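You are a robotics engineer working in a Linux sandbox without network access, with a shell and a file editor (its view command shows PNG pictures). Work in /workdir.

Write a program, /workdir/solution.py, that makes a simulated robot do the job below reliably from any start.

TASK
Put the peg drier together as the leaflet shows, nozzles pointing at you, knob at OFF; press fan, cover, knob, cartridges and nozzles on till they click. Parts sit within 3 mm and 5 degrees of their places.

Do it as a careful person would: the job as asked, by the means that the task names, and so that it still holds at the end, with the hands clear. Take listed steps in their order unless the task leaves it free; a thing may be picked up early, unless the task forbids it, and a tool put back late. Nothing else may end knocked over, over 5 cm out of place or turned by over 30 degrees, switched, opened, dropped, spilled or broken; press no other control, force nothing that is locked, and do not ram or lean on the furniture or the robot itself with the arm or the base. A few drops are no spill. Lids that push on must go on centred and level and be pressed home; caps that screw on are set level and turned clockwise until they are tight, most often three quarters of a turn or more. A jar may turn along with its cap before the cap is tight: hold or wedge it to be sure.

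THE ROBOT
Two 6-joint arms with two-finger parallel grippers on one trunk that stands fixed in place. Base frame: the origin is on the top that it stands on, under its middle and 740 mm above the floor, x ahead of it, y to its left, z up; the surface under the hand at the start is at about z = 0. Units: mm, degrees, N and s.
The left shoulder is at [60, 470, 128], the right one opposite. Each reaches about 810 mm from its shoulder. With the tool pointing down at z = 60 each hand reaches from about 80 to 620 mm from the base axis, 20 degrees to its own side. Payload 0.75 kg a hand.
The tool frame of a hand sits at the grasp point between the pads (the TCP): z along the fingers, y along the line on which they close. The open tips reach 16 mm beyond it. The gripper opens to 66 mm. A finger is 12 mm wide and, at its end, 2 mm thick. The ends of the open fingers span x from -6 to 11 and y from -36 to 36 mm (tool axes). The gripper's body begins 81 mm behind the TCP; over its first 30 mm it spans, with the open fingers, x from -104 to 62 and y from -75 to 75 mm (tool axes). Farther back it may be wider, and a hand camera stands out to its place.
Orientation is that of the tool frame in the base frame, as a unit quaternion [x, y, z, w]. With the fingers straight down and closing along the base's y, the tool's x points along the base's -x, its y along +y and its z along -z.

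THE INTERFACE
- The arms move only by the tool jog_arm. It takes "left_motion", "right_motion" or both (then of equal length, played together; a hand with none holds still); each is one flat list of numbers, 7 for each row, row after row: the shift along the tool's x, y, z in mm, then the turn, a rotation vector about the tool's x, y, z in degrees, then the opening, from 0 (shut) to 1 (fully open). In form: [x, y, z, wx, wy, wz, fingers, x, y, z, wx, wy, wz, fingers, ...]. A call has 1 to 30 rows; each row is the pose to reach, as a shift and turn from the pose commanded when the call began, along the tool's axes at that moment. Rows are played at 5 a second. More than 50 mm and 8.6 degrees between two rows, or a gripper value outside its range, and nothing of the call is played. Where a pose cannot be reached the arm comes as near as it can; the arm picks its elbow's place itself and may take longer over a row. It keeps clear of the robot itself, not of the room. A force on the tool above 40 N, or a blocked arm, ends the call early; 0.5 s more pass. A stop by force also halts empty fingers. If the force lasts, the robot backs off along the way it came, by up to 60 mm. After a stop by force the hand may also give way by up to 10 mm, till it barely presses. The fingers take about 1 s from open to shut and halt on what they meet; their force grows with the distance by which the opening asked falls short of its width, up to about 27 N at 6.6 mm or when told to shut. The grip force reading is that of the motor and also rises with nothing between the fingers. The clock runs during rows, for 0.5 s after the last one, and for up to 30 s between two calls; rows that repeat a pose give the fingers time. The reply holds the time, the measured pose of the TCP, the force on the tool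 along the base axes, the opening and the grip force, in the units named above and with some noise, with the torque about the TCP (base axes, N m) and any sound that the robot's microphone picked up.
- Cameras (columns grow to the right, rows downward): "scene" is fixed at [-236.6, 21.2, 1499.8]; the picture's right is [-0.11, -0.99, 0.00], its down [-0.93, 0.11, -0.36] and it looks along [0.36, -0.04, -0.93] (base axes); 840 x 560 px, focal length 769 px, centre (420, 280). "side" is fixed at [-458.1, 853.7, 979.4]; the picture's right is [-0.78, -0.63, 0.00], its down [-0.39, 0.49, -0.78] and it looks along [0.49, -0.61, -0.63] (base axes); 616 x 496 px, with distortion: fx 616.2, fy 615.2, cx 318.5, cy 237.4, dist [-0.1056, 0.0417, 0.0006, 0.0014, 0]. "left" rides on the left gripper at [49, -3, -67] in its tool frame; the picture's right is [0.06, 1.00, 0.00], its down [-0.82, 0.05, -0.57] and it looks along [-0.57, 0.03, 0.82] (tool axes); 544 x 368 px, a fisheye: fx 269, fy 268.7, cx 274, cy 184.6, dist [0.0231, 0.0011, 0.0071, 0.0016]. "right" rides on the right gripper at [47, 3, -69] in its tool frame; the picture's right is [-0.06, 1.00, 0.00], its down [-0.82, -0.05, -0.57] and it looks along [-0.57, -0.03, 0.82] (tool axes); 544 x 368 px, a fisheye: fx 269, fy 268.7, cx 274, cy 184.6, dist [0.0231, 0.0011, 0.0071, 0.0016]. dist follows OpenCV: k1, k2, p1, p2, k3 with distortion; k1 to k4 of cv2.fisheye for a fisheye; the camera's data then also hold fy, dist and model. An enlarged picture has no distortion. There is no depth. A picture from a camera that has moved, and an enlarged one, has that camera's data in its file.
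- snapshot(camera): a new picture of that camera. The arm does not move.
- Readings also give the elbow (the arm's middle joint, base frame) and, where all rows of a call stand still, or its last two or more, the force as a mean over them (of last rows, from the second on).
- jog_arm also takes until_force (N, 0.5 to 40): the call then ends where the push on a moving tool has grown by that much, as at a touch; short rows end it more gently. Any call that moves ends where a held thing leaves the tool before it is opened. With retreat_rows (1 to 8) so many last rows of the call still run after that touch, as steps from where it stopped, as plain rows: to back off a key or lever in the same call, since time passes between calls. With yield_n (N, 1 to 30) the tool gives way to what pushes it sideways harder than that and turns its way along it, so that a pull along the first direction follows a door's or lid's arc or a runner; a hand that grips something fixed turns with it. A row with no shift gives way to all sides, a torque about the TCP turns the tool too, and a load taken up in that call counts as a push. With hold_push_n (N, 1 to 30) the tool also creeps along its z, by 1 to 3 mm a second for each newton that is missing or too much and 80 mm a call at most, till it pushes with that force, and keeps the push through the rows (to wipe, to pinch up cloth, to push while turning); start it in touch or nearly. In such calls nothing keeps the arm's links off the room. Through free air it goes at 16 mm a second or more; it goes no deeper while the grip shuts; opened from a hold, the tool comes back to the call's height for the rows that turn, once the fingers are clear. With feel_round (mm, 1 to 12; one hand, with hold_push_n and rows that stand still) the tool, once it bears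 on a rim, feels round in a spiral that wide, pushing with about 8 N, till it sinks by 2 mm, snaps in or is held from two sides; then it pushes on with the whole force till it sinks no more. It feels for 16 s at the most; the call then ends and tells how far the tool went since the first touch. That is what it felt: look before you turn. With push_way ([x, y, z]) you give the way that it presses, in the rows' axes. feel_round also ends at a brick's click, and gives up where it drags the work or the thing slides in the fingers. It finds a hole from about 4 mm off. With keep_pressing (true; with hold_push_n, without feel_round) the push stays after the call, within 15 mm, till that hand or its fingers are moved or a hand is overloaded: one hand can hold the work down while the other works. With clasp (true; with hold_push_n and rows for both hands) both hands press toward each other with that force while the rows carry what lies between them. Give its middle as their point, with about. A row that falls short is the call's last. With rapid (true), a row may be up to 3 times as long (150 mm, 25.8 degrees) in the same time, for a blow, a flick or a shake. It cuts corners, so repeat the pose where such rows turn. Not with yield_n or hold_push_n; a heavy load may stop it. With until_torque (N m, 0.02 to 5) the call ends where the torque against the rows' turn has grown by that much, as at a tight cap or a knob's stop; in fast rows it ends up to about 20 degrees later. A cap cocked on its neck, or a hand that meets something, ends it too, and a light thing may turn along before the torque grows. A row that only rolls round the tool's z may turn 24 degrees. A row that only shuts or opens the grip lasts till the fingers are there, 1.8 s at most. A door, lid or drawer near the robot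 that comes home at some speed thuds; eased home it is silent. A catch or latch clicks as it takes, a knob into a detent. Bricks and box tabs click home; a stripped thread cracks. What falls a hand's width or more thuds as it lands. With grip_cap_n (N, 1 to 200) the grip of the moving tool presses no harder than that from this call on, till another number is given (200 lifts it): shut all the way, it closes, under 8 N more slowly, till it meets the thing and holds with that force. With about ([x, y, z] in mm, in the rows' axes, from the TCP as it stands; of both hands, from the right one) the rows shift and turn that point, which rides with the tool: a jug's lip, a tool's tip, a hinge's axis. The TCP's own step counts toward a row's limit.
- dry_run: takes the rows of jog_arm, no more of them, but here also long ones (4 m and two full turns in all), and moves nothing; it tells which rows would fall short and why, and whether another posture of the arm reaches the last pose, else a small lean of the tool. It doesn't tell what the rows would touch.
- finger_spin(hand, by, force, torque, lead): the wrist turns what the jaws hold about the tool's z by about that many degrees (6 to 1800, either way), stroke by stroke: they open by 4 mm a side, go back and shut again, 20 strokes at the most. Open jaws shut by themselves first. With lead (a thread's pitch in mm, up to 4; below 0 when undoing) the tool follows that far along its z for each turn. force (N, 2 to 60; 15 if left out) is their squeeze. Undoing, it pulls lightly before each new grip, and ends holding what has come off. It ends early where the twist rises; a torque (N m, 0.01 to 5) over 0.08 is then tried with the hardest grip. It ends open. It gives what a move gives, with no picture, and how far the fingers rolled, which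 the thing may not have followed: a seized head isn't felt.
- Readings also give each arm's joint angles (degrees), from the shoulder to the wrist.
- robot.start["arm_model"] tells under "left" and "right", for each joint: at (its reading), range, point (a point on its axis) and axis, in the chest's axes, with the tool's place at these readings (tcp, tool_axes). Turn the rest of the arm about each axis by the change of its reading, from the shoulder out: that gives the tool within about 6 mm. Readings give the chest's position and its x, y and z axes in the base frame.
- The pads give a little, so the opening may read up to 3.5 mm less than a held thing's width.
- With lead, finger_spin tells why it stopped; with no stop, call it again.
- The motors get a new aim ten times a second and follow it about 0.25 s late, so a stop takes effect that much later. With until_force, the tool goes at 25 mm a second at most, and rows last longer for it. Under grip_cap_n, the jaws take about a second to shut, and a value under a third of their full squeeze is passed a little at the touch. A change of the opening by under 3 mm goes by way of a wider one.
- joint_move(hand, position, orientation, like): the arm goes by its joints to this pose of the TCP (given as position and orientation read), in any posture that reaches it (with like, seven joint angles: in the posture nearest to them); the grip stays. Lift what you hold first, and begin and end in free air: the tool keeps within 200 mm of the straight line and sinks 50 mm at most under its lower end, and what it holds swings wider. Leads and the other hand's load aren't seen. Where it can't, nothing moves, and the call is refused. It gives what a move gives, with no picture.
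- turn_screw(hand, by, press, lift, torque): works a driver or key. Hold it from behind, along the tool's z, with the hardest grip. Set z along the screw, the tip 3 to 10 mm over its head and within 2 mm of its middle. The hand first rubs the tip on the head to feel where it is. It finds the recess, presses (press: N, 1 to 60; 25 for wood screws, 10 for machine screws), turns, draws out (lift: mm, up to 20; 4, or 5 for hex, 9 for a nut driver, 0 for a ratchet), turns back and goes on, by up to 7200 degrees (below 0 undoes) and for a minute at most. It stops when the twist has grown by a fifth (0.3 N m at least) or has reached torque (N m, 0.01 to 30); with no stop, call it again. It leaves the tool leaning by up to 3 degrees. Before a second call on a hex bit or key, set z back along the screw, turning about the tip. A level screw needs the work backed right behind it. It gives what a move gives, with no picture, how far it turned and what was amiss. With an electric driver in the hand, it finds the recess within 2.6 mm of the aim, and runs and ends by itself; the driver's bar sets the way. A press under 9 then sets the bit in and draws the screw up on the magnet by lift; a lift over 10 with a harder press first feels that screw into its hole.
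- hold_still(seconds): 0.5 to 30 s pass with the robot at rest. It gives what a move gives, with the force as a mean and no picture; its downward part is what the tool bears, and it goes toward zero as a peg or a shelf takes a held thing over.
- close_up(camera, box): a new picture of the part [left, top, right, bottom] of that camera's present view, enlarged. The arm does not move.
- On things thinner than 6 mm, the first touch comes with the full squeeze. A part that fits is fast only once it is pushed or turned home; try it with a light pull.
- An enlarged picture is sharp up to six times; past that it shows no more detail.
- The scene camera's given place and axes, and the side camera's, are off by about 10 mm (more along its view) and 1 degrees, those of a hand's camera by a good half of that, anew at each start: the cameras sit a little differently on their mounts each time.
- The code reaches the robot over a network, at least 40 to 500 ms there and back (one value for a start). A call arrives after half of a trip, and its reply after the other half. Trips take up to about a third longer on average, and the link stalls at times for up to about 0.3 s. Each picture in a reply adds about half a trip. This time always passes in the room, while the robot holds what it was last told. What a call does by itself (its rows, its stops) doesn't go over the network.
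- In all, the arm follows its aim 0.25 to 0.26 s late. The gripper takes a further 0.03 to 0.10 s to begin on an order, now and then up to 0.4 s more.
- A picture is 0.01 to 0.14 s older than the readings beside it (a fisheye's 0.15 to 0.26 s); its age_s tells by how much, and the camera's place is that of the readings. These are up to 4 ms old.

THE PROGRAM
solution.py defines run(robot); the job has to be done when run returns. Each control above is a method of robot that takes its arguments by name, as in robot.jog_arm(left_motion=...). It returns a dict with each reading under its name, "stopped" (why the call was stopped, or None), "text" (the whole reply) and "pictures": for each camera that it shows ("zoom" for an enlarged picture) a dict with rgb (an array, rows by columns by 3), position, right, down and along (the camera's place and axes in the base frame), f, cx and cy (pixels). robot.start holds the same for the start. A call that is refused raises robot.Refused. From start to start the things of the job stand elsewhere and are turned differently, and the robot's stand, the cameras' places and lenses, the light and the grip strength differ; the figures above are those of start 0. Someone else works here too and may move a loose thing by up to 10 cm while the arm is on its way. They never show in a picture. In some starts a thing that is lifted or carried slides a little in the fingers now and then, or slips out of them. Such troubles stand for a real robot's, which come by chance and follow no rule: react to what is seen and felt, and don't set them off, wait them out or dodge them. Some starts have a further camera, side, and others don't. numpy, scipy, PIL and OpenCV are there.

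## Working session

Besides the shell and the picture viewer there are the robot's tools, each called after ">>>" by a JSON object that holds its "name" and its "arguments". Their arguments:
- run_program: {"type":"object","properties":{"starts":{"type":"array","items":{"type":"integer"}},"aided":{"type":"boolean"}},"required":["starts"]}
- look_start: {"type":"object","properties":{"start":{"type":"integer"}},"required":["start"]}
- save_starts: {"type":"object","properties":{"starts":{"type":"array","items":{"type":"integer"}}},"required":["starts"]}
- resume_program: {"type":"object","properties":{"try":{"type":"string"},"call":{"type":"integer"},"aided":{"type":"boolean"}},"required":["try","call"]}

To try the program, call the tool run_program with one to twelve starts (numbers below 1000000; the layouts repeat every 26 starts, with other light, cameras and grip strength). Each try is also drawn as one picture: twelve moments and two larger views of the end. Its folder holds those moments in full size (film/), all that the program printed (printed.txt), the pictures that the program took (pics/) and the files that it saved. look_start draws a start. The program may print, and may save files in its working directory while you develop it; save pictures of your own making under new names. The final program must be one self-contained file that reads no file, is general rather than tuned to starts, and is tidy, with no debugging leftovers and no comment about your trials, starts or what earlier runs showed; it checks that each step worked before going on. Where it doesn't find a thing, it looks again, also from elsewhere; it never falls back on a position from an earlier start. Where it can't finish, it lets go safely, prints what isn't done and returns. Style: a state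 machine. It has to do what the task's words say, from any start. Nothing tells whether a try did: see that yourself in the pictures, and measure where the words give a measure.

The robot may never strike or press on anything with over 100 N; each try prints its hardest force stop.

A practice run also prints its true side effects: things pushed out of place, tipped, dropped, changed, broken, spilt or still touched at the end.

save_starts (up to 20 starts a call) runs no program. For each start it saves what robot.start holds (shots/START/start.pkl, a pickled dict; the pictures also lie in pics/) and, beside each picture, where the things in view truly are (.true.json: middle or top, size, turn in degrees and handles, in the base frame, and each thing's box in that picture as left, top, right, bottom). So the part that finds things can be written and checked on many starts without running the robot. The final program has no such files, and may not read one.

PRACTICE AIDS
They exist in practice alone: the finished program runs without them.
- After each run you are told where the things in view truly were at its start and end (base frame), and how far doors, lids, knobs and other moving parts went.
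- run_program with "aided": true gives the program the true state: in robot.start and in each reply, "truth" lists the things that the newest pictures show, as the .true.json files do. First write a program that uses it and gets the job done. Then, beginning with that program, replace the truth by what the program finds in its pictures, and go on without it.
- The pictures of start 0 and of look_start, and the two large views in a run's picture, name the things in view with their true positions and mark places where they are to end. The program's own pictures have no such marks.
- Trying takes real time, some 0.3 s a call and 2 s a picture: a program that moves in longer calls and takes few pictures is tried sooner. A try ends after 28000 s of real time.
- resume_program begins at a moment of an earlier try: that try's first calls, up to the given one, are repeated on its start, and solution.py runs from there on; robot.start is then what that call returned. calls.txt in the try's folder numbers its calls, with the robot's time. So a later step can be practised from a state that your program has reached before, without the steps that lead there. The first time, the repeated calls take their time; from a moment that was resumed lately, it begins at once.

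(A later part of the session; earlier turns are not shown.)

>>> {"name": "run_program", "arguments": {"starts": [138,142,145,146,147,150,154,175,178,179,162,163]}}

```text
start 138: the program ran to its end; ended at 2007 s after 1185 calls; force stops 0; side effects: none; picture: runs/026_start138/film.png
truly, at the start (base frame, mm): peg drier base middle [361.0, 0.0, 38.0], turned -88.0 degrees; air filter middle [190.0, 395.0, 13.0], turned 105.0 degrees; drip tray middle [282.0, 234.0, 8.0], turned -100.0 degrees; drip tray middle [387.0, 386.0, 8.0], turned -73.0 degrees; riser tube middle [105.0, 27.0, 82.0], turned 160.0 degrees; riser tube middle [486.0, -272.0, 82.0], turned 161.0 degrees; riser tube middle [342.0, -528.0, 82.0], turned -157.0 degrees; riser tube middle [241.0, -375.0, 82.0], turned 136.0 degrees; fan wheel middle [159.0, -59.0, 16.0], turned -1.0 degrees; filter cover middle [24.0, 102.0, 13.0], turned -98.0 degrees; timer knob middle [208.0, -179.0, 10.0], turned -66.0 degrees; scent cartridge middle [546.0, -511.0, 20.0], turned 45.0 degrees; scent cartridge middle [179.0, -352.0, 20.0], turned 177.0 degrees; air nozzle middle [368.0, -281.0, 51.0], turned 31.0 degrees; air nozzle middle [125.0, -297.0, 43.0], turned -74.0 degrees; air nozzle middle [320.0, -346.0, 51.0], turned -82.0 degrees
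truly, at the end (base frame, mm): peg drier base middle [361.0, 0.0, 38.0], turned -88.0 degrees; air filter middle [405.0, 2.0, 68.0], turned -133.0 degrees; drip tray middle [365.0, -119.0, 70.0], turned -88.0 degrees; drip tray middle [357.0, 121.0, 70.0], turned 91.0 degrees; riser tube middle [407.0, 122.0, 124.0], turned -123.0 degrees; riser tube middle [414.0, -118.0, 124.0], turned 178.0 degrees; riser tube middle [307.0, 119.0, 124.0], turned -19.0 degrees; riser tube middle [314.0, -121.0, 124.0], turned 92.0 degrees; fan wheel middle [406.0, 2.0, 58.0], turned -28.0 degrees; filter cover middle [406.0, 2.0, 75.0], turned -51.0 degrees; timer knob middle [309.0, -1.0, 73.0], turned -89.0 degrees; scent cartridge middle [357.0, -58.0, 83.0], turned 91.0 degrees; scent cartridge middle [354.0, 58.0, 82.0], turned -88.0 degrees; air nozzle middle [304.0, -121.0, 230.0], turned -89.0 degrees; air nozzle middle [405.0, -118.0, 230.0], turned -89.0 degrees; air nozzle middle [297.0, 119.0, 230.0], turned -88.0 degrees
The drier is put together. calls 1185 t=2007 cpu=114 setbacks 1

start 142: the program ran to its end; ended at 1768 s after 1148 calls; force stops 0; side effects: none; picture: runs/026_start142/film.png
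truly, at the start (base frame, mm): peg drier base middle [391.0, -33.0, 38.0], turned -92.0 degrees; air filter middle [267.0, 258.0, 13.0], turned -86.0 degrees; drip tray middle [443.0, 185.0, 8.0], turned -93.0 degrees; drip tray middle [469.0, 332.0, 8.0], turned -80.0 degrees; riser tube middle [121.0, -44.0, 82.0], turned 101.0 degrees; riser tube middle [290.0, -583.0, 82.0], turned -27.0 degrees; riser tube middle [100.0, -315.0, 82.0], turned 151.0 degrees; riser tube middle [207.0, -324.0, 82.0], turned 7.0 degrees; fan wheel middle [213.0, 75.0, 16.0], turned 77.0 degrees; filter cover middle [363.0, 431.0, 13.0], turned -95.0 degrees; timer knob middle [211.0, -215.0, 10.0], turned -129.0 degrees; scent cartridge middle [538.0, -277.0, 20.0], turned -70.0 degrees; scent cartridge middle [306.0, -388.0, 20.0], turned -104.0 degrees; air nozzle middle [277.0, -306.0, 43.0], turned 40.0 degrees; air nozzle middle [369.0, -317.0, 51.0], turned -101.0 degrees; air nozzle middle [373.0, -381.0, 51.0], turned -78.0 degrees
truly, at the end (base frame, mm): peg drier base middle [391.0, -33.0, 38.0], turned -92.0 degrees; air filter middle [436.0, -34.0, 68.0], turned 166.0 degrees; drip tray middle [388.0, -153.0, 70.0], turned 89.0 degrees; drip tray middle [395.0, 88.0, 70.0], turned 88.0 degrees; riser tube middle [444.0, 86.0, 124.0], turned 173.0 degrees; riser tube middle [345.0, 89.0, 124.0], turned 121.0 degrees; riser tube middle [337.0, -151.0, 124.0], turned -5.0 degrees; riser tube middle [437.0, -154.0, 124.0], turned -55.0 degrees; fan wheel middle [436.0, -34.0, 58.0], turned -10.0 degrees; filter cover middle [436.0, -34.0, 75.0], turned 98.0 degrees; timer knob middle [339.0, -31.0, 73.0], turned -89.0 degrees; scent cartridge middle [388.0, 26.0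, 82.0], turned -92.0 degrees; scent cartridge middle [384.0, -90.0, 82.0], turned -92.0 degrees; air nozzle middle [434.0, 86.0, 230.0], turned -93.0 degrees; air nozzle middle [426.0, -154.0, 230.0], turned -92.0 degrees; air nozzle middle [327.0, -151.0, 230.0], turned -92.0 degrees
The drier is put together. calls 1148 t=1768 cpu=96 setbacks 4

start 145: the program ran to its end; ended at 1339 s after 989 calls; force stops 0; side effects: none; picture: runs/026_start145/film.png
truly, at the start (base frame, mm): peg drier base middle [401.0, -48.0, 38.0], turned -85.0 degrees; air filter middle [421.0, 372.0, 13.0], turned -93.0 degrees; drip tray middle [71.0, 304.0, 8.0], turned -85.0 degrees; drip tray middle [372.0, 233.0, 8.0], turned -167.0 degrees; riser tube middle [542.0, -352.0, 82.0], turned -128.0 degrees; riser tube middle [196.0, -300.0, 82.0], turned 73.0 degrees; riser tube middle [554.0, -498.0, 82.0], turned 135.0 degrees; riser tube middle [371.0, -568.0, 82.0], turned 151.0 degrees; fan wheel middle [177.0, 125.0, 16.0], turned -117.0 degrees; filter cover middle [213.0, 20.0, 13.0], turned 21.0 degrees; timer knob middle [116.0, -130.0, 10.0], turned -76.0 degrees; scent cartridge middle [292.0, -270.0, 20.0], turned 102.0 degrees; scent cartridge middle [201.0, -372.0, 20.0], turned -108.0 degrees; air nozzle middle [178.0, -133.0, 43.0], turned 164.0 degrees; air nozzle middle [370.0, -332.0, 51.0], turned -105.0 degrees; air nozzle middle [310.0, -415.0, 43.0], turned 65.0 degrees
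truly, at the end (base frame, mm): peg drier base middle [401.0, -48.0, 38.0], turned -85.0 degrees; air filter middle [446.0, -45.0, 68.0], turned 133.0 degrees; drip tray middle [392.0, 71.0, 70.0], turned 95.0 degrees; drip tray middle [411.0, -167.0, 70.0], turned 95.0 degrees; riser tube middle [441.0, 76.0, 124.0], turned -49.0 degrees; riser tube middle [361.0, -172.0, 124.0], turned 17.0 degrees; riser tube middle [461.0, -163.0, 124.0], turned 169.0 degrees; riser tube middle [341.0, 67.0, 124.0], turned -70.0 degrees; fan wheel middle [446.0, -44.0, 58.0], turned 142.0 degrees; filter cover middle [446.0, -44.0, 75.0], turned -5.0 degrees; timer knob middle [349.0, -52.0, 73.0], turned -86.0 degrees; scent cartridge middle [401.0, -106.0, 82.0], turned -85.0 degrees; scent cartridge middle [391.0, 10.0, 82.0], turned 95.0 degrees; air nozzle middle [432.0, 75.0, 230.0], turned -85.0 degrees; air nozzle middle [331.0, 67.0, 230.0], turned -86.0 degrees; air nozzle middle [451.0, -164.0, 230.0], turned -86.0 degrees
The drier is put together. calls 989 t=1339 cpu=81 setbacks 0

start 146: the program ran to its end; ended at 1653 s after 931 calls; force stops 0; side effects: none; picture: runs/026_start146/film.png
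truly, at the start (base frame, mm): peg drier base middle [395.0, -8.0, 38.0], turned -88.0 degrees; air filter middle [159.0, 313.0, 13.0], turned 142.0 degrees; drip tray middle [506.0, 231.0, 8.0], turned 90.0 degrees; drip tray middle [353.0, 404.0, 8.0], turned -156.0 degrees; riser tube middle [235.0, -548.0, 82.0], turned 37.0 degrees; riser tube middle [219.0, -158.0, 82.0], turned -179.0 degrees; riser tube middle [651.0, -351.0, 82.0], turned -151.0 degrees; riser tube middle [231.0, -286.0, 82.0], turned -21.0 degrees; fan wheel middle [226.0, -64.0, 16.0], turned -18.0 degrees; filter cover middle [286.0, 222.0, 13.0], turned -49.0 degrees; timer knob middle [302.0, -261.0, 10.0], turned -41.0 degrees; scent cartridge middle [401.0, -572.0, 20.0], turned -117.0 degrees; scent cartridge middle [303.0, -510.0, 20.0], turned 61.0 degrees; air nozzle middle [370.0, -277.0, 51.0], turned -78.0 degrees; air nozzle middle [370.0, -332.0, 51.0], turned -105.0 degrees; air nozzle middle [370.0, -396.0, 51.0], turned -82.0 degrees
truly, at the end (base frame, mm): peg drier base middle [395.0, -8.0, 38.0], turned -88.0 degrees; air filter middle [439.0, -6.0, 68.0], turned -100.0 degrees; drip tray middle [390.0, 112.0, 70.0], turned 92.0 degrees; drip tray middle [401.0, -128.0, 70.0], turned -88.0 degrees; riser tube middle [350.0, -130.0, 124.0], turned -125.0 degrees; riser tube middle [450.0, -126.0, 124.0], turned 123.0 degrees; riser tube middle [340.0, 110.0, 124.0], turned -133.0 degrees; riser tube middle [440.0, 114.0, 124.0], turned 118.0 degrees; fan wheel middle [440.0, -6.0, 58.0], turned 47.0 degrees; filter cover middle [440.0, -6.0, 75.0], turned 74.0 degrees; timer knob middle [343.0, -10.0, 73.0], turned -90.0 degrees; scent cartridge middle [392.0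, -66.0, 82.0], turned -87.0 degrees; scent cartridge middle [387.0, 50.0, 83.0], turned -88.0 degrees; air nozzle middle [340.0, -130.0, 230.0], turned -89.0 degrees; air nozzle middle [330.0, 109.0, 230.0], turned -87.0 degrees; air nozzle middle [440.0, -126.0, 230.0], turned -87.0 degrees
The drier is put together. calls 931 t=1653 cpu=99 setbacks 1

start 147: the program ran to its end; ended at 1963 s after 1498 calls; force stops 0; side effects: none; picture: runs/026_start147/film.png
truly, at the start (base frame, mm): peg drier base middle [329.0, -16.0, 38.0], turned 4.0 degrees; air filter middle [229.0, 189.0, 13.0], turned -176.0 degrees; drip tray middle [415.0, 157.0, 8.0], turned -89.0 degrees; drip tray middle [536.0, 337.0, 8.0], turned 71.0 degrees; riser tube middle [521.0, -539.0, 82.0], turned -33.0 degrees; riser tube middle [279.0, -201.0, 82.0], turned -6.0 degrees; riser tube middle [663.0, -312.0, 82.0], turned 42.0 degrees; riser tube middle [340.0, -533.0, 82.0], turned -88.0 degrees; fan wheel middle [363.0, 265.0, 16.0], turned 49.0 degrees; filter cover middle [104.0, 212.0, 13.0], turned -136.0 degrees; timer knob middle [226.0, -313.0, 10.0], turned -156.0 degrees; scent cartridge middle [237.0, -453.0, 20.0], turned 179.0 degrees; scent cartridge middle [600.0, -268.0, 20.0], turned 82.0 degrees; air nozzle middle [372.0, -173.0, 43.0], turned 121.0 degrees; air nozzle middle [287.0, -317.0, 15.0], turned -64.0 degrees; air nozzle middle [364.0, -401.0, 51.0], turned -78.0 degrees
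truly, at the end (base frame, mm): peg drier base middle [299.0, 29.0, 38.0], turned -90.0 degrees; air filter middle [344.0, 28.0, 68.0], turned -180.0 degrees; drip tray middle [300.0, 148.0, 70.0], turned 89.0 degrees; drip tray middle [298.0, -91.0, 70.0], turned 90.0 degrees; riser tube middle [248.0, -91.0, 124.0], turned 44.0 degrees; riser tube middle [348.0, -92.0, 124.0], turned 9.0 degrees; riser tube middle [349.0, 148.0, 124.0], turned -108.0 degrees; riser tube middle [249.0, 149.0, 124.0], turned 79.0 degrees; fan wheel middle [344.0, 29.0, 58.0], turned -40.0 degrees; filter cover middle [344.0, 29.0, 75.0], turned 0.0 degrees; timer knob middle [247.0, 29.0, 73.0], turned -89.0 degrees; scent cartridge middle [294.0, -29.0, 82.0], turned -90.0 degrees; scent cartridge middle [294.0, 87.0, 82.0], turned 89.0 degrees; air nozzle middle [338.0, -91.0, 230.0], turned -91.0 degrees; air nozzle middle [238.0, 150.0, 230.0], turned -90.0 degrees; air nozzle middle [238.0, -92.0, 230.0], turned -85.0 degrees
The drier is put together. calls 1498 t=1963 cpu=125 setbacks 1

start 150: the program ran to its end; ended at 1575 s after 1032 calls; force stops 0; side effects: none; picture: runs/026_start150/film.png
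truly, at the start (base frame, mm): peg drier base middle [328.0, -65.0, 38.0], turned -178.0 degrees; air filter middle [288.0, 223.0, 13.0], turned 62.0 degrees; drip tray middle [372.0, 108.0, 8.0], turned 99.0 degrees; drip tray middle [322.0, 376.0, 8.0], turned -44.0 degrees; riser tube middle [237.0, -223.0, 82.0], turned 82.0 degrees; riser tube middle [680.0, -379.0, 82.0], turned 137.0 degrees; riser tube middle [65.0, -295.0, 82.0], turned -50.0 degrees; riser tube middle [401.0, -448.0, 90.0], turned 144.0 degrees; fan wheel middle [196.0, 135.0, 16.0], turned 27.0 degrees; filter cover middle [142.0, 249.0, 13.0], turned -172.0 degrees; timer knob middle [85.0, -142.0, 10.0], turned -58.0 degrees; scent cartridge middle [325.0, -476.0, 20.0], turned 150.0 degrees; scent cartridge middle [178.0, -401.0, 20.0], turned -39.0 degrees; air nozzle middle [383.0, -261.0, 51.0], turned 74.0 degrees; air nozzle middle [184.0, -338.0, 43.0], turned 134.0 degrees; air nozzle middle [319.0, -404.0, 43.0], turned -4.0 degrees
truly, at the end (base frame, mm): peg drier base middle [329.0, -17.0, 38.0], turned -87.0 degrees; air filter middle [374.0, -14.0, 68.0], turned -147.0 degrees; drip tray middle [335.0, -137.0, 70.0], turned 93.0 degrees; drip tray middle [325.0, 103.0, 70.0], turned 93.0 degrees; riser tube middle [274.0, 101.0, 124.0], turned 39.0 degrees; riser tube middle [374.0, 105.0, 124.0], turned -115.0 degrees; riser tube middle [285.0, -139.0, 124.0], turned -167.0 degrees; riser tube middle [384.0, -135.0, 124.0], turned -168.0 degrees; fan wheel middle [374.0, -15.0, 58.0], turned 0.0 degrees; filter cover middle [374.0, -15.0, 75.0], turned 70.0 degrees; timer knob middle [277.0, -19.0, 73.0], turned -88.0 degrees; scent cartridge middle [322.0,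 41.0, 82.0], turned 93.0 degrees; scent cartridge middle [327.0, -75.0, 82.0], turned 92.0 degrees; air nozzle middle [264.0, 100.0, 230.0], turned -87.0 degrees; air nozzle middle [374.0, -135.0, 230.0], turned -88.0 degrees; air nozzle middle [364.0, 105.0, 231.0], turned -87.0 degrees
The drier is put together. calls 1032 t=1575 cpu=122 setbacks 2

start 154: the program ran to its end; ended at 1840 s after 1402 calls; force stops 0; side effects: none; picture: runs/026_start154/film.png
truly, at the start (base frame, mm): peg drier base middle [325.0, 79.0, 38.0], turned -1.0 degrees; air filter middle [268.0, 447.0, 13.0], turned -40.0 degrees; drip tray middle [429.0, 284.0, 8.0], turned -113.0 degrees; drip tray middle [411.0, 461.0, 8.0], turned -25.0 degrees; riser tube middle [363.0, -69.0, 82.0], turned -87.0 degrees; riser tube middle [178.0, -214.0, 82.0], turned 68.0 degrees; riser tube middle [235.0, -318.0, 82.0], turned -144.0 degrees; riser tube middle [667.0, -425.0, 82.0], turned 116.0 degrees; fan wheel middle [121.0, 228.0, 16.0], turned 141.0 degrees; filter cover middle [33.0, 331.0, 13.0], turned -77.0 degrees; timer knob middle [162.0, -118.0, 10.0], turned -160.0 degrees; scent cartridge middle [107.0, -299.0, 20.0], turned 36.0 degrees; scent cartridge middle [258.0, -127.0, 20.0], turned -119.0 degrees; air nozzle middle [195.0, -235.0, 15.0], turned 125.0 degrees; air nozzle middle [376.0, -235.0, 51.0], turned -106.0 degrees; air nozzle middle [219.0, -412.0, 43.0], turned -112.0 degrees
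truly, at the end (base frame, mm): peg drier base middle [297.0, 32.0, 38.0], turned -91.0 degrees; air filter middle [342.0, 31.0, 68.0], turned 138.0 degrees; drip tray middle [295.0, -88.0, 70.0], turned 89.0 degrees; drip tray middle [299.0, 153.0, 70.0], turned 89.0 degrees; riser tube middle [345.0, -89.0, 124.0], turned -73.0 degrees; riser tube middle [349.0, 151.0, 124.0], turned 52.0 degrees; riser tube middle [245.0, -87.0, 124.0], turned -176.0 degrees; riser tube middle [249.0, 153.0, 124.0], turned -157.0 degrees; fan wheel middle [342.0, 31.0, 58.0], turned 52.0 degrees; filter cover middle [342.0, 31.0, 75.0], turned -169.0 degrees; timer knob middle [245.0, 33.0, 73.0], turned -91.0 degrees; scent cartridge middle [293.0, 90.0, 82.0], turned 90.0 degrees; scent cartridge middle [291.0, -26.0, 82.0], turned -90.0 degrees; air nozzle middle [239.0, 153.0, 230.0], turned -91.0 degrees; air nozzle middle [235.0, -87.0, 230.0], turned -91.0 degrees; air nozzle middle [338.0, 152.0, 230.0], turned -91.0 degrees
The drier is put together. calls 1402 t=1840 cpu=133 setbacks 4

start 175: the program ran to its end; ended at 1290 s after 870 calls; force stops 0; side effects: none; picture: runs/026_start175/film.png
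truly, at the start (base frame, mm): peg drier base middle [344.0, 9.0, 38.0], turned -93.0 degrees; air filter middle [465.0, 380.0, 13.0], turned -101.0 degrees; drip tray middle [312.0, 289.0, 8.0], turned -123.0 degrees; drip tray middle [292.0, 431.0, 8.0], turned -101.0 degrees; riser tube middle [540.0, -296.0, 82.0], turned 112.0 degrees; riser tube middle [360.0, -466.0, 82.0], turned -177.0 degrees; riser tube middle [361.0, -222.0, 90.0], turned -86.0 degrees; riser tube middle [424.0, -525.0, 82.0], turned -90.0 degrees; fan wheel middle [145.0, 49.0, 16.0], turned 69.0 degrees; filter cover middle [150.0, 268.0, 13.0], turned 111.0 degrees; timer knob middle [114.0, -225.0, 10.0], turned 148.0 degrees; scent cartridge middle [186.0, -305.0, 20.0], turned -11.0 degrees; scent cartridge middle [624.0, -327.0, 20.0], turned -112.0 degrees; air nozzle middle [187.0, -106.0, 43.0], turned -4.0 degrees; air nozzle middle [273.0, -223.0, 43.0], turned 55.0 degrees; air nozzle middle [326.0, -333.0, 51.0], turned -82.0 degrees
truly, at the end (base frame, mm): peg drier base middle [344.0, 9.0, 38.0], turned -93.0 degrees; air filter middle [390.0, 6.0, 68.0], turned 166.0 degrees; drip tray middle [352.0, 128.0, 70.0], turned 87.0 degrees; drip tray middle [338.0, -111.0, 70.0], turned 87.0 degrees; riser tube middle [288.0, -109.0, 124.0], turned 155.0 degrees; riser tube middle [401.0, 125.0, 124.0], turned -75.0 degrees; riser tube middle [388.0, -114.0, 124.0], turned -90.0 degrees; riser tube middle [301.0, 132.0, 124.0], turned 40.0 degrees; fan wheel middle [389.0, 6.0, 58.0], turned 157.0 degrees; filter cover middle [389.0, 6.0, 75.0], turned -102.0 degrees; timer knob middle [293.0, 12.0, 73.0], turned -92.0 degrees; scent cartridge middle [336.0, -49.0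, 82.0], turned 87.0 degrees; scent cartridge middle [343.0, 67.0, 82.0], turned -93.0 degrees; air nozzle middle [392.0, 125.0, 230.0], turned -94.0 degrees; air nozzle middle [378.0, -113.0, 230.0], turned -94.0 degrees; air nozzle middle [278.0, -107.0, 230.0], turned -93.0 degrees
The drier is put together. calls 870 t=1290 cpu=72 setbacks 0

start 178: the program ran to its end; ended at 1620 s after 1013 calls; force stops 0; side effects: none; picture: runs/026_start178/film.png
truly, at the start (base frame, mm): peg drier base middle [284.0, -40.0, 38.0], turned -90.0 degrees; air filter middle [168.0, 291.0, 13.0], turned 96.0 degrees; drip tray middle [556.0, 362.0, 8.0], turned -109.0 degrees; drip tray middle [196.0, 189.0, 8.0], turned -88.0 degrees; riser tube middle [593.0, -518.0, 82.0], turned -130.0 degrees; riser tube middle [546.0, -280.0, 82.0], turned -16.0 degrees; riser tube middle [186.0, -353.0, 82.0], turned 26.0 degrees; riser tube middle [324.0, -484.0, 18.0], turned -144.0 degrees; fan wheel middle [470.0, 19.0, 16.0], turned 103.0 degrees; filter cover middle [391.0, 226.0, 13.0], turned -9.0 degrees; timer knob middle [133.0, -182.0, 10.0], turned 88.0 degrees; scent cartridge middle [464.0, -566.0, 20.0], turned 25.0 degrees; scent cartridge middle [642.0, -290.0, 20.0], turned 174.0 degrees; air nozzle middle [381.0, -249.0, 51.0], turned 82.0 degrees; air nozzle middle [220.0, -250.0, 43.0], turned -117.0 degrees; air nozzle middle [300.0, -366.0, 43.0], turned 92.0 degrees
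truly, at the end (base frame, mm): peg drier base middle [284.0, -40.0, 38.0], turned -90.0 degrees; air filter middle [329.0, -39.0, 68.0], turned -116.0 degrees; drip tray middle [285.0, -159.0, 70.0], turned 90.0 degrees; drip tray middle [284.0, 80.0, 70.0], turned 90.0 degrees; riser tube middle [334.0, 80.0, 124.0], turned -24.0 degrees; riser tube middle [234.0, 80.0, 124.0], turned 74.0 degrees; riser tube middle [334.0, -160.0, 124.0], turned -78.0 degrees; riser tube middle [234.0, -160.0, 124.0], turned -60.0 degrees; fan wheel middle [329.0, -40.0, 58.0], turned 148.0 degrees; filter cover middle [329.0, -40.0, 75.0], turned 42.0 degrees; timer knob middle [232.0, -40.0, 73.0], turned -90.0 degrees; scent cartridge middle [279.0, 18.0, 82.0], turned 90.0 degrees; scent cartridge middle [279.0, -98.0, 82.0], turned 91.0 degrees; air nozzle middle [322.0, -159.0, 230.0], turned -91.0 degrees; air nozzle middle [224.0, -160.0, 230.0], turned -90.0 degrees; air nozzle middle [324.0, 80.0, 230.0], turned -90.0 degrees
The drier is put together. calls 1013 t=1620 cpu=132 setbacks 4

start 179: the program ran to its end; ended at 1587 s after 1063 calls; force stops 0; side effects: none; picture: runs/026_start179/film.png
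truly, at the start (base frame, mm): peg drier base middle [359.0, -48.0, 38.0], turned -90.0 degrees; air filter middle [221.0, 377.0, 13.0], turned -175.0 degrees; drip tray middle [421.0, 176.0, 8.0], turned -91.0 degrees; drip tray middle [410.0, 425.0, 8.0], turned 3.0 degrees; riser tube middle [598.0, -426.0, 82.0], turned -178.0 degrees; riser tube middle [527.0, -365.0, 82.0], turned -61.0 degrees; riser tube middle [339.0, -567.0, 82.0], turned 148.0 degrees; riser tube middle [506.0, -558.0, 18.0], turned 40.0 degrees; fan wheel middle [266.0, 154.0, 16.0], turned -98.0 degrees; filter cover middle [159.0, 32.0, 13.0], turned -114.0 degrees; timer knob middle [106.0, -127.0, 10.0], turned 18.0 degrees; scent cartridge middle [181.0, -90.0, 20.0], turned -67.0 degrees; scent cartridge middle [172.0, -363.0, 20.0], turned -5.0 degrees; air nozzle middle [208.0, -242.0, 15.0], turned -40.0 degrees; air nozzle middle [332.0, -339.0, 51.0], turned -105.0 degrees; air nozzle middle [332.0, -403.0, 51.0], turned -82.0 degrees
truly, at the end (base frame, mm): peg drier base middle [359.0, -48.0, 38.0], turned -90.0 degrees; air filter middle [404.0, -48.0, 68.0], turned -37.0 degrees; drip tray middle [359.0, -167.0, 70.0], turned 90.0 degrees; drip tray middle [359.0, 72.0, 70.0], turned -90.0 degrees; riser tube middle [309.0, 73.0, 124.0], turned -148.0 degrees; riser tube middle [409.0, 72.0, 124.0], turned 45.0 degrees; riser tube middle [408.0, -168.0, 124.0], turned -91.0 degrees; riser tube middle [308.0, -167.0, 124.0], turned -1.0 degrees; fan wheel middle [404.0, -48.0, 58.0], turned -52.0 degrees; filter cover middle [404.0, -48.0, 75.0], turned -145.0 degrees; timer knob middle [307.0, -47.0, 73.0], turned -91.0 degrees; scent cartridge middle [354.0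, 10.0, 82.0], turned -91.0 degrees; scent cartridge middle [353.0, -106.0, 82.0], turned 89.0 degrees; air nozzle middle [298.0, -168.0, 230.0], turned -90.0 degrees; air nozzle middle [399.0, -167.0, 230.0], turned -91.0 degrees; air nozzle middle [299.0, 72.0, 230.0], turned -91.0 degrees
The drier is put together. calls 1063 t=1587 cpu=102 setbacks 0

start 162: the program ran to its end; ended at 1406 s after 1038 calls; force stops 0; side effects: none; picture: runs/026_start162/film.png
truly, at the start (base frame, mm): peg drier base middle [354.0, 24.0, 38.0], turned -86.0 degrees; air filter middle [436.0, 465.0, 13.0], turned -77.0 degrees; drip tray middle [259.0, 267.0, 8.0], turned -72.0 degrees; drip tray middle [462.0, 306.0, 8.0], turned -62.0 degrees; riser tube middle [131.0, 80.0, 82.0], turned 116.0 degrees; riser tube middle [493.0, -269.0, 82.0], turned 98.0 degrees; riser tube middle [616.0, -422.0, 82.0], turned -173.0 degrees; riser tube middle [498.0, -418.0, 82.0], turned -83.0 degrees; fan wheel middle [44.0, 314.0, 16.0], turned -33.0 degrees; filter cover middle [93.0, 172.0, 13.0], turned 161.0 degrees; timer knob middle [161.0, -243.0, 10.0], turned 49.0 degrees; scent cartridge middle [79.0, -297.0, 20.0], turned 34.0 degrees; scent cartridge middle [256.0, -181.0, 20.0], turned -167.0 degrees; air nozzle middle [336.0, -190.0, 51.0], turned -5.0 degrees; air nozzle middle [309.0, -270.0, 51.0], turned -104.0 degrees; air nozzle middle [182.0, -335.0, 43.0], turned -71.0 degrees
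truly, at the end (base frame, mm): peg drier base middle [354.0, 25.0, 38.0], turned -86.0 degrees; air filter middle [399.0, 27.0, 68.0], turned 14.0 degrees; drip tray middle [345.0, 145.0, 70.0], turned 94.0 degrees; drip tray middle [362.0, -95.0, 70.0], turned 94.0 degrees; riser tube middle [396.0, 148.0, 124.0], turned 179.0 degrees; riser tube middle [412.0, -92.0, 124.0], turned 86.0 degrees; riser tube middle [296.0, 141.0, 124.0], turned -80.0 degrees; riser tube middle [312.0, -99.0, 124.0], turned -19.0 degrees; fan wheel middle [399.0, 27.0, 58.0], turned 149.0 degrees; filter cover middle [399.0, 27.0, 75.0], turned -151.0 degrees; timer knob middle [302.0, 21.0, 73.0], turned -86.0 degrees; scent cartridge middle [345.0, 82.0, 82.0], turned -86.0 degrees; scent cartridge middle [353.0, -34.0, 82.0], turned 93.0 degrees; air nozzle middle [303.0, -99.0, 230.0], turned -87.0 degrees; air nozzle middle [402.0, -92.0, 230.0], turned -87.0 degrees; air nozzle middle [387.0, 146.0, 230.0], turned -87.0 degrees
The drier is put together. calls 1038 t=1406 cpu=75 setbacks 0

start 163: the program ran to its end; ended at 1492 s after 980 calls; force stops 0; side effects: none; picture: runs/026_start163/film.png
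truly, at the start (base frame, mm): peg drier base middle [312.0, 4.0, 38.0], turned -92.0 degrees; air filter middle [102.0, 103.0, 13.0], turned 106.0 degrees; drip tray middle [318.0, 228.0, 8.0], turned -87.0 degrees; drip tray middle [320.0, 328.0, 8.0], turned -92.0 degrees; riser tube middle [131.0, -184.0, 82.0], turned 34.0 degrees; riser tube middle [580.0, -291.0, 82.0], turned -72.0 degrees; riser tube middle [415.0, -405.0, 90.0], turned 19.0 degrees; riser tube middle [190.0, -280.0, 82.0], turned -75.0 degrees; fan wheel middle [321.0, 519.0, 16.0], turned 45.0 degrees; filter cover middle [153.0, 258.0, 13.0], turned 103.0 degrees; timer knob middle [251.0, -282.0, 10.0], turned -70.0 degrees; scent cartridge middle [187.0, -399.0, 20.0], turned -80.0 degrees; scent cartridge middle [487.0, -337.0, 20.0], turned -78.0 degrees; air nozzle middle [220.0, -208.0, 43.0], turned 82.0 degrees; air nozzle middle [320.0, -282.0, 51.0], turned -105.0 degrees; air nozzle middle [354.0, -376.0, 51.0], turned -2.0 degrees
truly, at the end (base frame, mm): peg drier base middle [312.0, 4.0, 38.0], turned -92.0 degrees; air filter middle [357.0, 1.0, 68.0], turned -106.0 degrees; drip tray middle [317.0, 124.0, 70.0], turned 88.0 degrees; drip tray middle [308.0, -116.0, 70.0], turned -92.0 degrees; riser tube middle [366.0, 122.0, 124.0], turned 32.0 degrees; riser tube middle [266.0, 125.0, 124.0], turned -74.0 degrees; riser tube middle [358.0, -118.0, 124.0], turned 47.0 degrees; riser tube middle [258.0, -114.0, 124.0], turned 178.0 degrees; fan wheel middle [357.0, 2.0, 58.0], turned -166.0 degrees; filter cover middle [357.0, 2.0, 75.0], turned -19.0 degrees; timer knob middle [260.0, 5.0, 73.0], turned -92.0 degrees; scent cartridge middle [305.0, -54.0, 82.0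], turned 88.0 degrees; scent cartridge middle [309.0, 62.0, 83.0], turned 89.0 degrees; air nozzle middle [247.0, -114.0, 230.0], turned -92.0 degrees; air nozzle middle [348.0, -118.0, 230.0], turned -92.0 degrees; air nozzle middle [256.0, 125.0, 230.0], turned -91.0 degrees
The drier is put together. calls 980 t=1492 cpu=68 setbacks 0
```

```bash
cd /workdir; export OMP_NUM_THREADS=1; for d in runs/026_start*; do echo $d; grep -h -B0 'SETBACK' $d/log.txt | cut -c1-150; done; echo; cat /tmp/fuzz/out1.txt | grep -v 'setbacks 0' | cut -c1-250; wc -l /tmp/fuzz/out1.txt; cat dev/chk.py; cat dev/endstat.py
```

```text
runs/026_start138
  SETBACK the tray is not where it was #524
runs/026_start142
  SETBACK the fingers did not shut on the fan #73
--
  SETBACK stopped in row 16 (right hand): the arm was blocked (upper arm on something outside); the commanded pose is now the measured one #830
--
  SETBACK stopped in row 7 (right hand): the arm was blocked (upper arm on something outside); the commanded pose is now the measured one #833
--
  SETBACK stopped in row 7 (right hand): the arm was blocked (upper arm on something outside); the commanded pose is now the measured one #836
runs/026_start145
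runs/026_start146
  SETBACK the filter is not where it was #125
runs/026_start147
  SETBACK the tube does not go home #1096
runs/026_start150
  SETBACK stopped in row 3 (left hand): the held thing left the tool; the commanded pose is now the measured one #149
--
  SETBACK a pose was out of reach #394
runs/026_start154
  SETBACK stopped in row 3 (right hand): the held thing left the tool; the commanded pose is now the measured one #145
--
  SETBACK the fingers are not on the collars #196
--
  SETBACK the base is not where it was #219
--
  SETBACK no clear way for the right arm #1293
runs/026_start162
runs/026_start163
runs/026_start175
runs/026_start178
  SETBACK the cover does not sit in its place #195
--
  SETBACK the cover is not where it was #211
--
  SETBACK the cover is not where it was #232
--
  SETBACK the cover is not where it was #258
runs/026_start179

37 Not done: cartridge, knob, tray, tray, tube, tube, tube, tube, nozzle, nozzle, nozzle, nozzle calls 251 t=329 cpu=18 setbacks 42
47 Not done: fan, filter, cover, cartridge, cartridge, knob, tray, tray, tube, tube, tube, tube, nozzle, nozzle, nozzle, nozzle calls 139 t=184 cpu=170 setbacks 42
48 Not done: cartridge, knob, tray, tray, tube, tube, tube, tube, nozzle, nozzle, nozzle, nozzle calls 288 t=373 cpu=24 setbacks 42
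59 Not done: cartridge, knob, tray, tray, tube, tube, tube, tube, nozzle, nozzle, nozzle, nozzle calls 288 t=367 cpu=21 setbacks 42
63 The drier is put together. calls 804 t=1037 cpu=57 setbacks 1
69 The drier is put together. calls 956 t=1249 cpu=50 setbacks 1
40 /tmp/fuzz/out1.txt
"""check fits vs truth yaw for nozzle/knob"""
import sys,re,glob,numpy as np
kind=sys.argv[1]; rows=[]
for d in sorted(sum((glob.glob(f'/workdir/runs/{r}_start*') for r in sys.argv[2:]),[])):
    L=open(d+'/log.txt').read().split('\n'); k=0; fits=[]
    for i,l in enumerate(L):
        if l.startswith('PLAN'): k=0
        if l.startswith('CHECK'): k+=1; fits=[]
        m=re.match(r'\s+fit (\d+)_check_%s a=(\S+) \[(.*)\]'%kind,l)
        if m: fits.append((float(m[2]),[float(x) for x in m[3].split()],m[1]))
        if 'truth-goal' in l and fits:
            a,v,n=max(fits); y=float(l.split('yaw')[1].split()[0]); t=float(l.split('tilt')[1])
            rows.append((d.split('/')[-1],n,k,a,v[5],y,np.hypot(v[3],v[4]),t,L[i+1].split()[0])); fits=[]
e=np.array([r[4]-r[5] for r in rows]); a=np.array([r[3] for r in rows]); k=np.array([r[2] for r in rows]); y=np.array([r[5] for r in rows])
for lo,hi in((0,.8),(.8,.85),(.85,.9),(.9,.95),(.95,1.1)):
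    s=(a>=lo)&(a<hi)&(k<3); print(lo,hi,s.sum(),'meas err rms',np.sqrt((e[s]**2).mean()).round(2) if s.any() else '', 'max',np.abs(e[s]).max().round(1) if s.any() else '')
print('first-check truth rms',np.sqrt((y[k==1]**2).mean()).round(2),'max',np.abs(y[k==1]).max(),'n',(k==1).sum())
fin=np.array([r[8]=='PLAN' for r in rows]); print('final truth rms',np.sqrt((y[fin]**2).mean()).round(2),np.sort(np.abs(y[fin]))[-6:])
for r in rows:
    if r[2]>1 or r[8]!='PLAN' or abs(r[5])>2.4 or abs(r[4]-r[5])>2: print(r[0],r[1],'k',r[2],'a',r[3],'meas',r[4],'truth',r[5],'tilt %.1f/%.0f'%r[6:8],r[8])
"""aided runs: true pose of each part relative to the true base at its last check (from calls.pkl truth)"""
import sys,glob; sys.path.insert(0,'/workdir/dev')
from calls import *
NAMES={'peg drier base':BASE,'air filter':FILTER,'drip tray':TRAY,'riser tube':TUBE,'fan wheel':FAN,'filter cover':COVER,'timer knob':KNOB,'scent cartridge':CARTRIDGE,'air nozzle':NOZZLE}
seats=[s for st in leaflet_steps() for s in st]; out={}
for d in sorted(sum((glob.glob(f'/workdir/runs/{r}_start*') for r in sys.argv[1:]),[])):
    rows=load(d.split('/')[-1]); B=None; last={}
    for r in rows:
        T=r['reply'].get('truth') or []
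        for t in T:
            if NAMES.get(t['name']) is BASE: B=shift(*t['centre'][:2],DECK)@turn(Z,t['yaw'])
        if B is None or r['state']!='check' or r['name']!='close_up': continue
        for t in T:
            m=NAMES.get(t['name'])
            for i,s in enumerate(seats):
                if s.model is m and norm(place_of(B@s.pose)-place_of(r['goal']))<12:
                    e=carry(inv(B@s.pose),[t['centre']])[0]-m.middle
                    if norm(e)<15: last[i]=(d.split('/')[-1],r['n'],e,wrap(t['yaw']-yaw_of(B)),t['tilt'])
    for i,v in last.items(): out.setdefault(seats[i].model.name,[]).append(v)
for k,v in out.items():
    e=np.array([x[2] for x in v]); t=np.array([x[4] for x in v]); med=np.median(e,0)
    print(k,len(v),'median',med,'dist top',np.sort(norm(e-med))[-5:],'tilts',np.bincount(t.astype(int)))
    for x in v:
        if norm(x[2]-med)>2.2 or x[4]>=3: print('    ',*x)
```

```bash
cd /workdir; show(){ grep -n "" runs/026_start$1/log.txt | sed -n "$2" | cut -d: -f2- | cut -c1-170; }; echo 142; grep -n 'SETBACK' runs/026_start142/log.txt; awk '/^APPROACH #8[0-9][0-9]/,/^PICK #8[5-9]/' runs/026_start142/log.txt | cut -c1-170 | head -50; echo 178; awk '/^LINE_UP #1[5-9]/,/^PLAN #29/' runs/026_start178/log.txt | cut -c1-150 | grep -v 'ease' | head -80
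```

```text
142
29:  SETBACK the fingers did not shut on the fan #73
545:  SETBACK stopped in row 16 (right hand): the arm was blocked (upper arm on something outside); the commanded pose is now the measured one #830
548:  SETBACK stopped in row 7 (right hand): the arm was blocked (upper arm on something outside); the commanded pose is now the measured one #833
551:  SETBACK stopped in row 7 (right hand): the arm was blocked (upper arm on something outside); the commanded pose is now the measured one #836
APPROACH #845 t=1285
    fit 0848_sight_tube a=0.99 [-0.49  0.11  1.2   0.08 -0.16 -0.  ]
    fit 0848_sight_tube a=0.99 [ 1.45 -2.08  1.2   0.08 -0.17 -0.  ]
PICK #848 t=1299
      ease #850 miss [0.39 0.06 0.37] rot [-0.23 -0.06  0.36] F [2. 2. 5.]
      ease #851 miss [ 0.73  0.33 -0.82] rot [ 0.02 -0.15  0.43] F [2. 3. 5.]
      ease #852 miss [-0.05 -1.2   0.04] rot [ 0.07 -0.06  0.06] F [2. 1. 5.]
      ease #853 miss [-0.17 -0.26  0.87] rot [ 0.14 -0.14 -0.09] F [2. 2. 6.]
    opening 28.6
LINE_UP #855 t=1311
    peek [-49.38  -7.82  -0.  ] shown 1.00 q3 93
    fit 0858_fit_held_tube a=0.95 [-0.26  0.35  0.58  0.48 -0.42 -0.26]
    fit 0860_measure_seat_collar a=0.85 [-0.   -0.45 -0.03  0.    0.   -0.  ]
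ENTER #861 t=1319
      ease #862 miss [0.91 2.25 0.62] rot [ 0.02 -0.03 -0.2 ] h 43.6 off [0.91 2.25] F [0. 0. 5.]
      ease #863 miss [-0.53 -1.07  0.2 ] rot [-0.18  0.22  0.24] h 38.2 off [-0.53 -1.07] F [8. 9. 2.]
      ease #864 miss [-0.28 -0.3   0.82] rot [-0.1  -0.03  0.17] h 34.8 off [-0.28 -0.3 ] F [10. 11.  5.]
      ease #865 miss [ 0.61 -0.35  0.92] rot [ 0.06 -0.19  0.16] h 32.9 off [ 0.61 -0.35] F [10.  9.  4.]
      ease #866 miss [0.78 0.03 0.83] rot [ 0.16 -0.27  0.32] h 31.3 off [0.78 0.03] F [8. 8. 3.]
      ease #867 miss [0.02 0.03 0.02] rot [ 0.14 -0.27  0.16] h 29.5 off [0.02 0.03] F [10. 10.  4.]
      touch(27) #867-872 [29.52 27.54 26.64 25.65 25.24 24.75] off [0.02 0.03] [-0.12  0.26] F [9. 8. 4.]
      ease #873 miss [-1.91 -0.02 -0.69] rot [-0.16 -0.02 -0.42] h 42.3 off [-1.61 -0.92] F [-8. -9. -6.]
    fit 0875_fit_held_tube a=0.99 [ 0.14  0.07 -0.12 -0.05 -0.25 -0.02]
      ease #876 miss [1.16 0.44 1.58] rot [ 0.17 -0.11  0.1 ] h 39.6 off [ 1.46 -0.46] F [1. 0. 5.]
      ease #877 miss [1.38 0.44 0.37] rot [ 0.24 -0.02  0.03] h 34.4 off [ 1.68 -0.46] F [1. 1. 5.]
      ease #878 miss [ 0.11 -0.4  -0.74] rot [0.08 0.14 0.05] h 31.3 off [ 0.41 -1.3 ] F [3. 3. 4.]
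      ease #879 miss [-0.29  0.    0.46] rot [0.08 0.14 0.05] h 31.0 off [ 0.01 -0.9 ] F [3. 2. 5.]
      touch(27) #879-885 [30.96 29.06 27.76 25.76 23.97 23.27 21.46] off [ 0.01 -0.9 ] [-0.17 -0.5 ] F [3. 3. 4.]
PRESS #885 t=1343
      press(5,) #893 miss [0.59 0.84 3.51] rot [ 0.34 -0.26  0.04] h 0.5 off [0.6  0.74] F [-4. -3.  7.]
CHECK #893 t=1353
      press(3,) #894 miss [0. 0. 0.] rot [0. 0. 0.] F [2. 2. 7.]
    fit 0898_check_tube a=0.98 [-0.29  0.19  0.88  0.02  0.2  -0.04]
    fit 0898_check_tube a=0.49 [ 5.11  5.15 -1.02  1.59 -1.79 -0.06]
PLAN #898 t=1362
  == right nozzle [ 278. -308.   43.] tilt 0 lean -12 head 240.0 cost 2.6 table [200. -30.   0.] cpu 1.8
APPROACH #898 t=1362
    fit 0902_sight_nozzle a=1.00 [ 0.19  1.03  0.55 -0.12 -0.06  0.76]
    fit 0902_sight_nozzle a=1.00 [ 0.35 -0.44  0.55 -0.12 -0.06  0.76]
PICK #902 t=1372
      ease #904 miss [-0.05  0.01  0.99] rot [-0.12 -0.09 -0.06] F [1. 2. 5.]
      ease #905 miss [ 0.03 -0.07 -1.09] rot [-0.12 -0.1  -0.04] F [1. 2. 5.]
      ease #906 miss [-0.37 -0.67 -0.02] rot [-0.14 -0.12  0.  ] F [1. 2. 5.]
      ease #907 miss [-0.22  0.08 -0.79] rot [-0.15 -0.14  0.03] F [1. 3. 6.]
    opening 32.7
SET_DOWN #909 t=1383
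    fit 0912_fit_held_nozzle a=0.93 [-1.01  0.56  1.77 -0.01  3.33  0.1 ]
      ease #914 miss [ 0.21 -0.02 -0.08] rot [0.09 0.05 0.17] F [1. 3. 4.]
      touch(0) #914-920 [ 4.92  4.02  2.02  0.43 -0.17 -0.26 -0.14] off [ 0.21 -0.02] [-0.01  1.04] F [-0.  0. 10.]
      press(3,) #921 miss [-0.04  0.02  0.  ] rot [ 0.03 -0.1  -0.11] F [2. 7. 5.]
178
LINE_UP #158 t=280
    peek [  3.13 -19.75   0.  ] shown 0.43 q3 39
    fit 0161_fit_held_cover a=0.99 [ 0.28 -0.26 -0.85  0.18  0.15 -0.09]
    fit 0163_measure_base_base a=0.87 [-0.35 -0.23  0.13 -0.02  0.19 -0.06]
ENTER #164 t=288
      touch(19) #170-182 [21.64 21.84 21.74 19.94 19.33 19.13 17.84 17.33 16.64 15.65 14.74 14.34 11.14] off [ 2.68 -1.61] [ 3.01 -4.89] F [ 4. -9.  9
PRESS #182 t=306
      press(5,) #185 miss [-0.24  0.41  3.49] rot [-0.19 -0.33 -0.04] h 8.9 off [ 2.78 -4.43] F [-4.  9.  4.]
      press(10,) #186 miss [-0.16  0.35  3.51] rot [-0.13 -0.24 -0.04] h 8.9 off [ 2.73 -4.32] F [-2.  2.  6.]
      press(15,) #187 miss [-0.19  0.47  3.29] rot [-0.19 -0.33 -0.04] h 8.7 off [ 2.68 -4.13] F [  9. -16.  15.]
      press(20,) #188 miss [-0.28  0.53  3.31] rot [-0.1  -0.39 -0.06] h 8.5 off [ 2.57 -3.98] F [ 4. -7. 17.]
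      press(25,) #189 miss [-0.98  1.37  1.81] rot [ 0.02  0.06 -0.22] h 6.9 off [ 1.8  -3.06] F [  7. -15.  23.]
      press(25,) #190 miss [-0.7   1.31  2.8 ] rot [ 0.02  0.06 -0.23] h 6.2 off [ 1.71 -2.67] F [  8. -15.  24.]
CHECK #190 t=316
      press(3,) #191 miss [-0.03  0.03 -0.12] rot [-0.16 -0.04  0.01] F [  8. -16.  10.]
    fit 0195_check_cover a=0.33 [-0.89 -1.56 -0.12  1.8  -1.39  0.08]
    fit 0195_check_cover a=0.30 [-0.54  0.04 -2.33  3.66  0.46  0.28]
  SETBACK the cover does not sit in its place #195
RECOVER #195 t=324
SURVEY #197 t=327
    missing [] base [280.6  -39.74  62.  ] -90.2
SEARCH #208 t=334
PLAN #208 t=334
  == right cover [332. -47.  74.] tilt 0 lean 0 head 135.0 cost 1.7 seat [ 0. 45.  0.] cpu 0.3
APPROACH #208 t=334
    fit 0211_sight_cover a=0.23 [-6.32 -1.87  1.25  0.06  0.    0.  ]
    fit 0211_sight_cover a=0.53 [ 2.13 -2.97  7.61  0.14  0.14  0.  ]
  SETBACK the cover is not where it was #211
RECOVER #211 t=356
SURVEY #213 t=358
    missing [] base [280.6  -39.74  62.  ] -90.2
SEARCH #223 t=365
PLAN #223 t=365
  == right cover [326. -42.  94.] tilt 111 lean -48 head 0.0 cost 6.4 seat [ 0. 45.  0.] cpu 0.2
EXAMINE #223 t=365
PLAN #229 t=391
  == right cover [330. -47.  80.] tilt 4 lean 0 head 300.0 cost 2.1 seat [ 0. 45.  0.] cpu 0.3
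APPROACH #229 t=391
    fit 0232_sight_cover a=0.40 [-1.12  1.45  1.48  0.01  0.03  0.  ]
    fit 0232_sight_cover a=0.40 [-0.36  0.92  1.05  0.03  0.01 -0.  ]
  SETBACK the cover is not where it was #232
RECOVER #232 t=397
SURVEY #234 t=399
    missing [] base [280.6  -39.74  62.  ] -90.2
SEARCH #245 t=407
PLAN #245 t=407
  == right cover [326. -42.  94.] tilt 110 lean -35 head 345.0 cost 5.2 seat [ 0. 45.  0.] cpu 0.3
EXAMINE #245 t=407
PLAN #251 t=433
  == left cover [330. -47.  79.] tilt 4 lean 25 head 135.0 cost 7.6 seat [ 0. 45.  0.] cpu 0.3
APPROACH #254 t=443
    fit 0258_sight_cover a=0.36 [ 1.04 -1.62 -0.6   0.02  0.02  0.  ]
    fit 0258_sight_cover a=0.36 [ 1.04 -1.62 -0.6   0.02  0.02  0.  ]
  SETBACK the cover is not where it was #258
RECOVER #258 t=452
SURVEY #260 t=455
    missing [] base [280.6  -39.74  62.  ] -90.2
SEARCH #272 t=464
PLAN #272 t=464
  == right cover [326. -42.  94.] tilt 111 lean -48 head 0.0 cost 6.8 seat [ 0. 45.  0.] cpu 0.2
EXAMINE #272 t=464
PLAN #279 t=490
  == right cover [329. -44.  76.] tilt 12 lean 35 head 15.0 cost 7.6 seat [ 0. 45.  0.] cpu 0.4
APPROACH #279 t=490
    fit 0282_sight_cover a=0.41 [  2.48   1.07   2.09  -1.92 -10.43 -12.37]
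    fit 0282_sight_cover a=0.99 [ 3.01 -2.17  7.38  5.24  1.31 -4.06]
PICK #282 t=495
    opening 57.9
LINE_UP #289 t=504
    peek [0. 0. 0.] shown 0.35 q3 73
    fit 0292_fit_held_cover a=1.00 [ 0.13 -0.03 -0.25 -0.01  0.34  0.03]
    fit 0294_measure_base_base a=0.92 [ 0.27 -0.02  0.06 -0.11 -0.01  0.02]
ENTER #295 t=510
      touch(19) #298-306 [25.14 23.73 21.63 20.83 19.52 17.82 16.71 15.22 13.71] off [0.01 0.17] [-0.64  0.74] F [1. 2. 3.]
PRESS #306 t=521
   ! heard: snap
CHECK #310 t=526
      press(3,) #311 miss [-0.03 -0.07 -0.07] rot [0.03 0.13 0.06] F [3. 2. 8.]
    fit 0315_check_cover a=1.00 [-0.1   0.52  0.31  0.39 -0.72  0.56]
    fit 0315_check_cover a=0.27 [ 0.58  0.53 -1.12 -1.18  2.22 -0.19]
```

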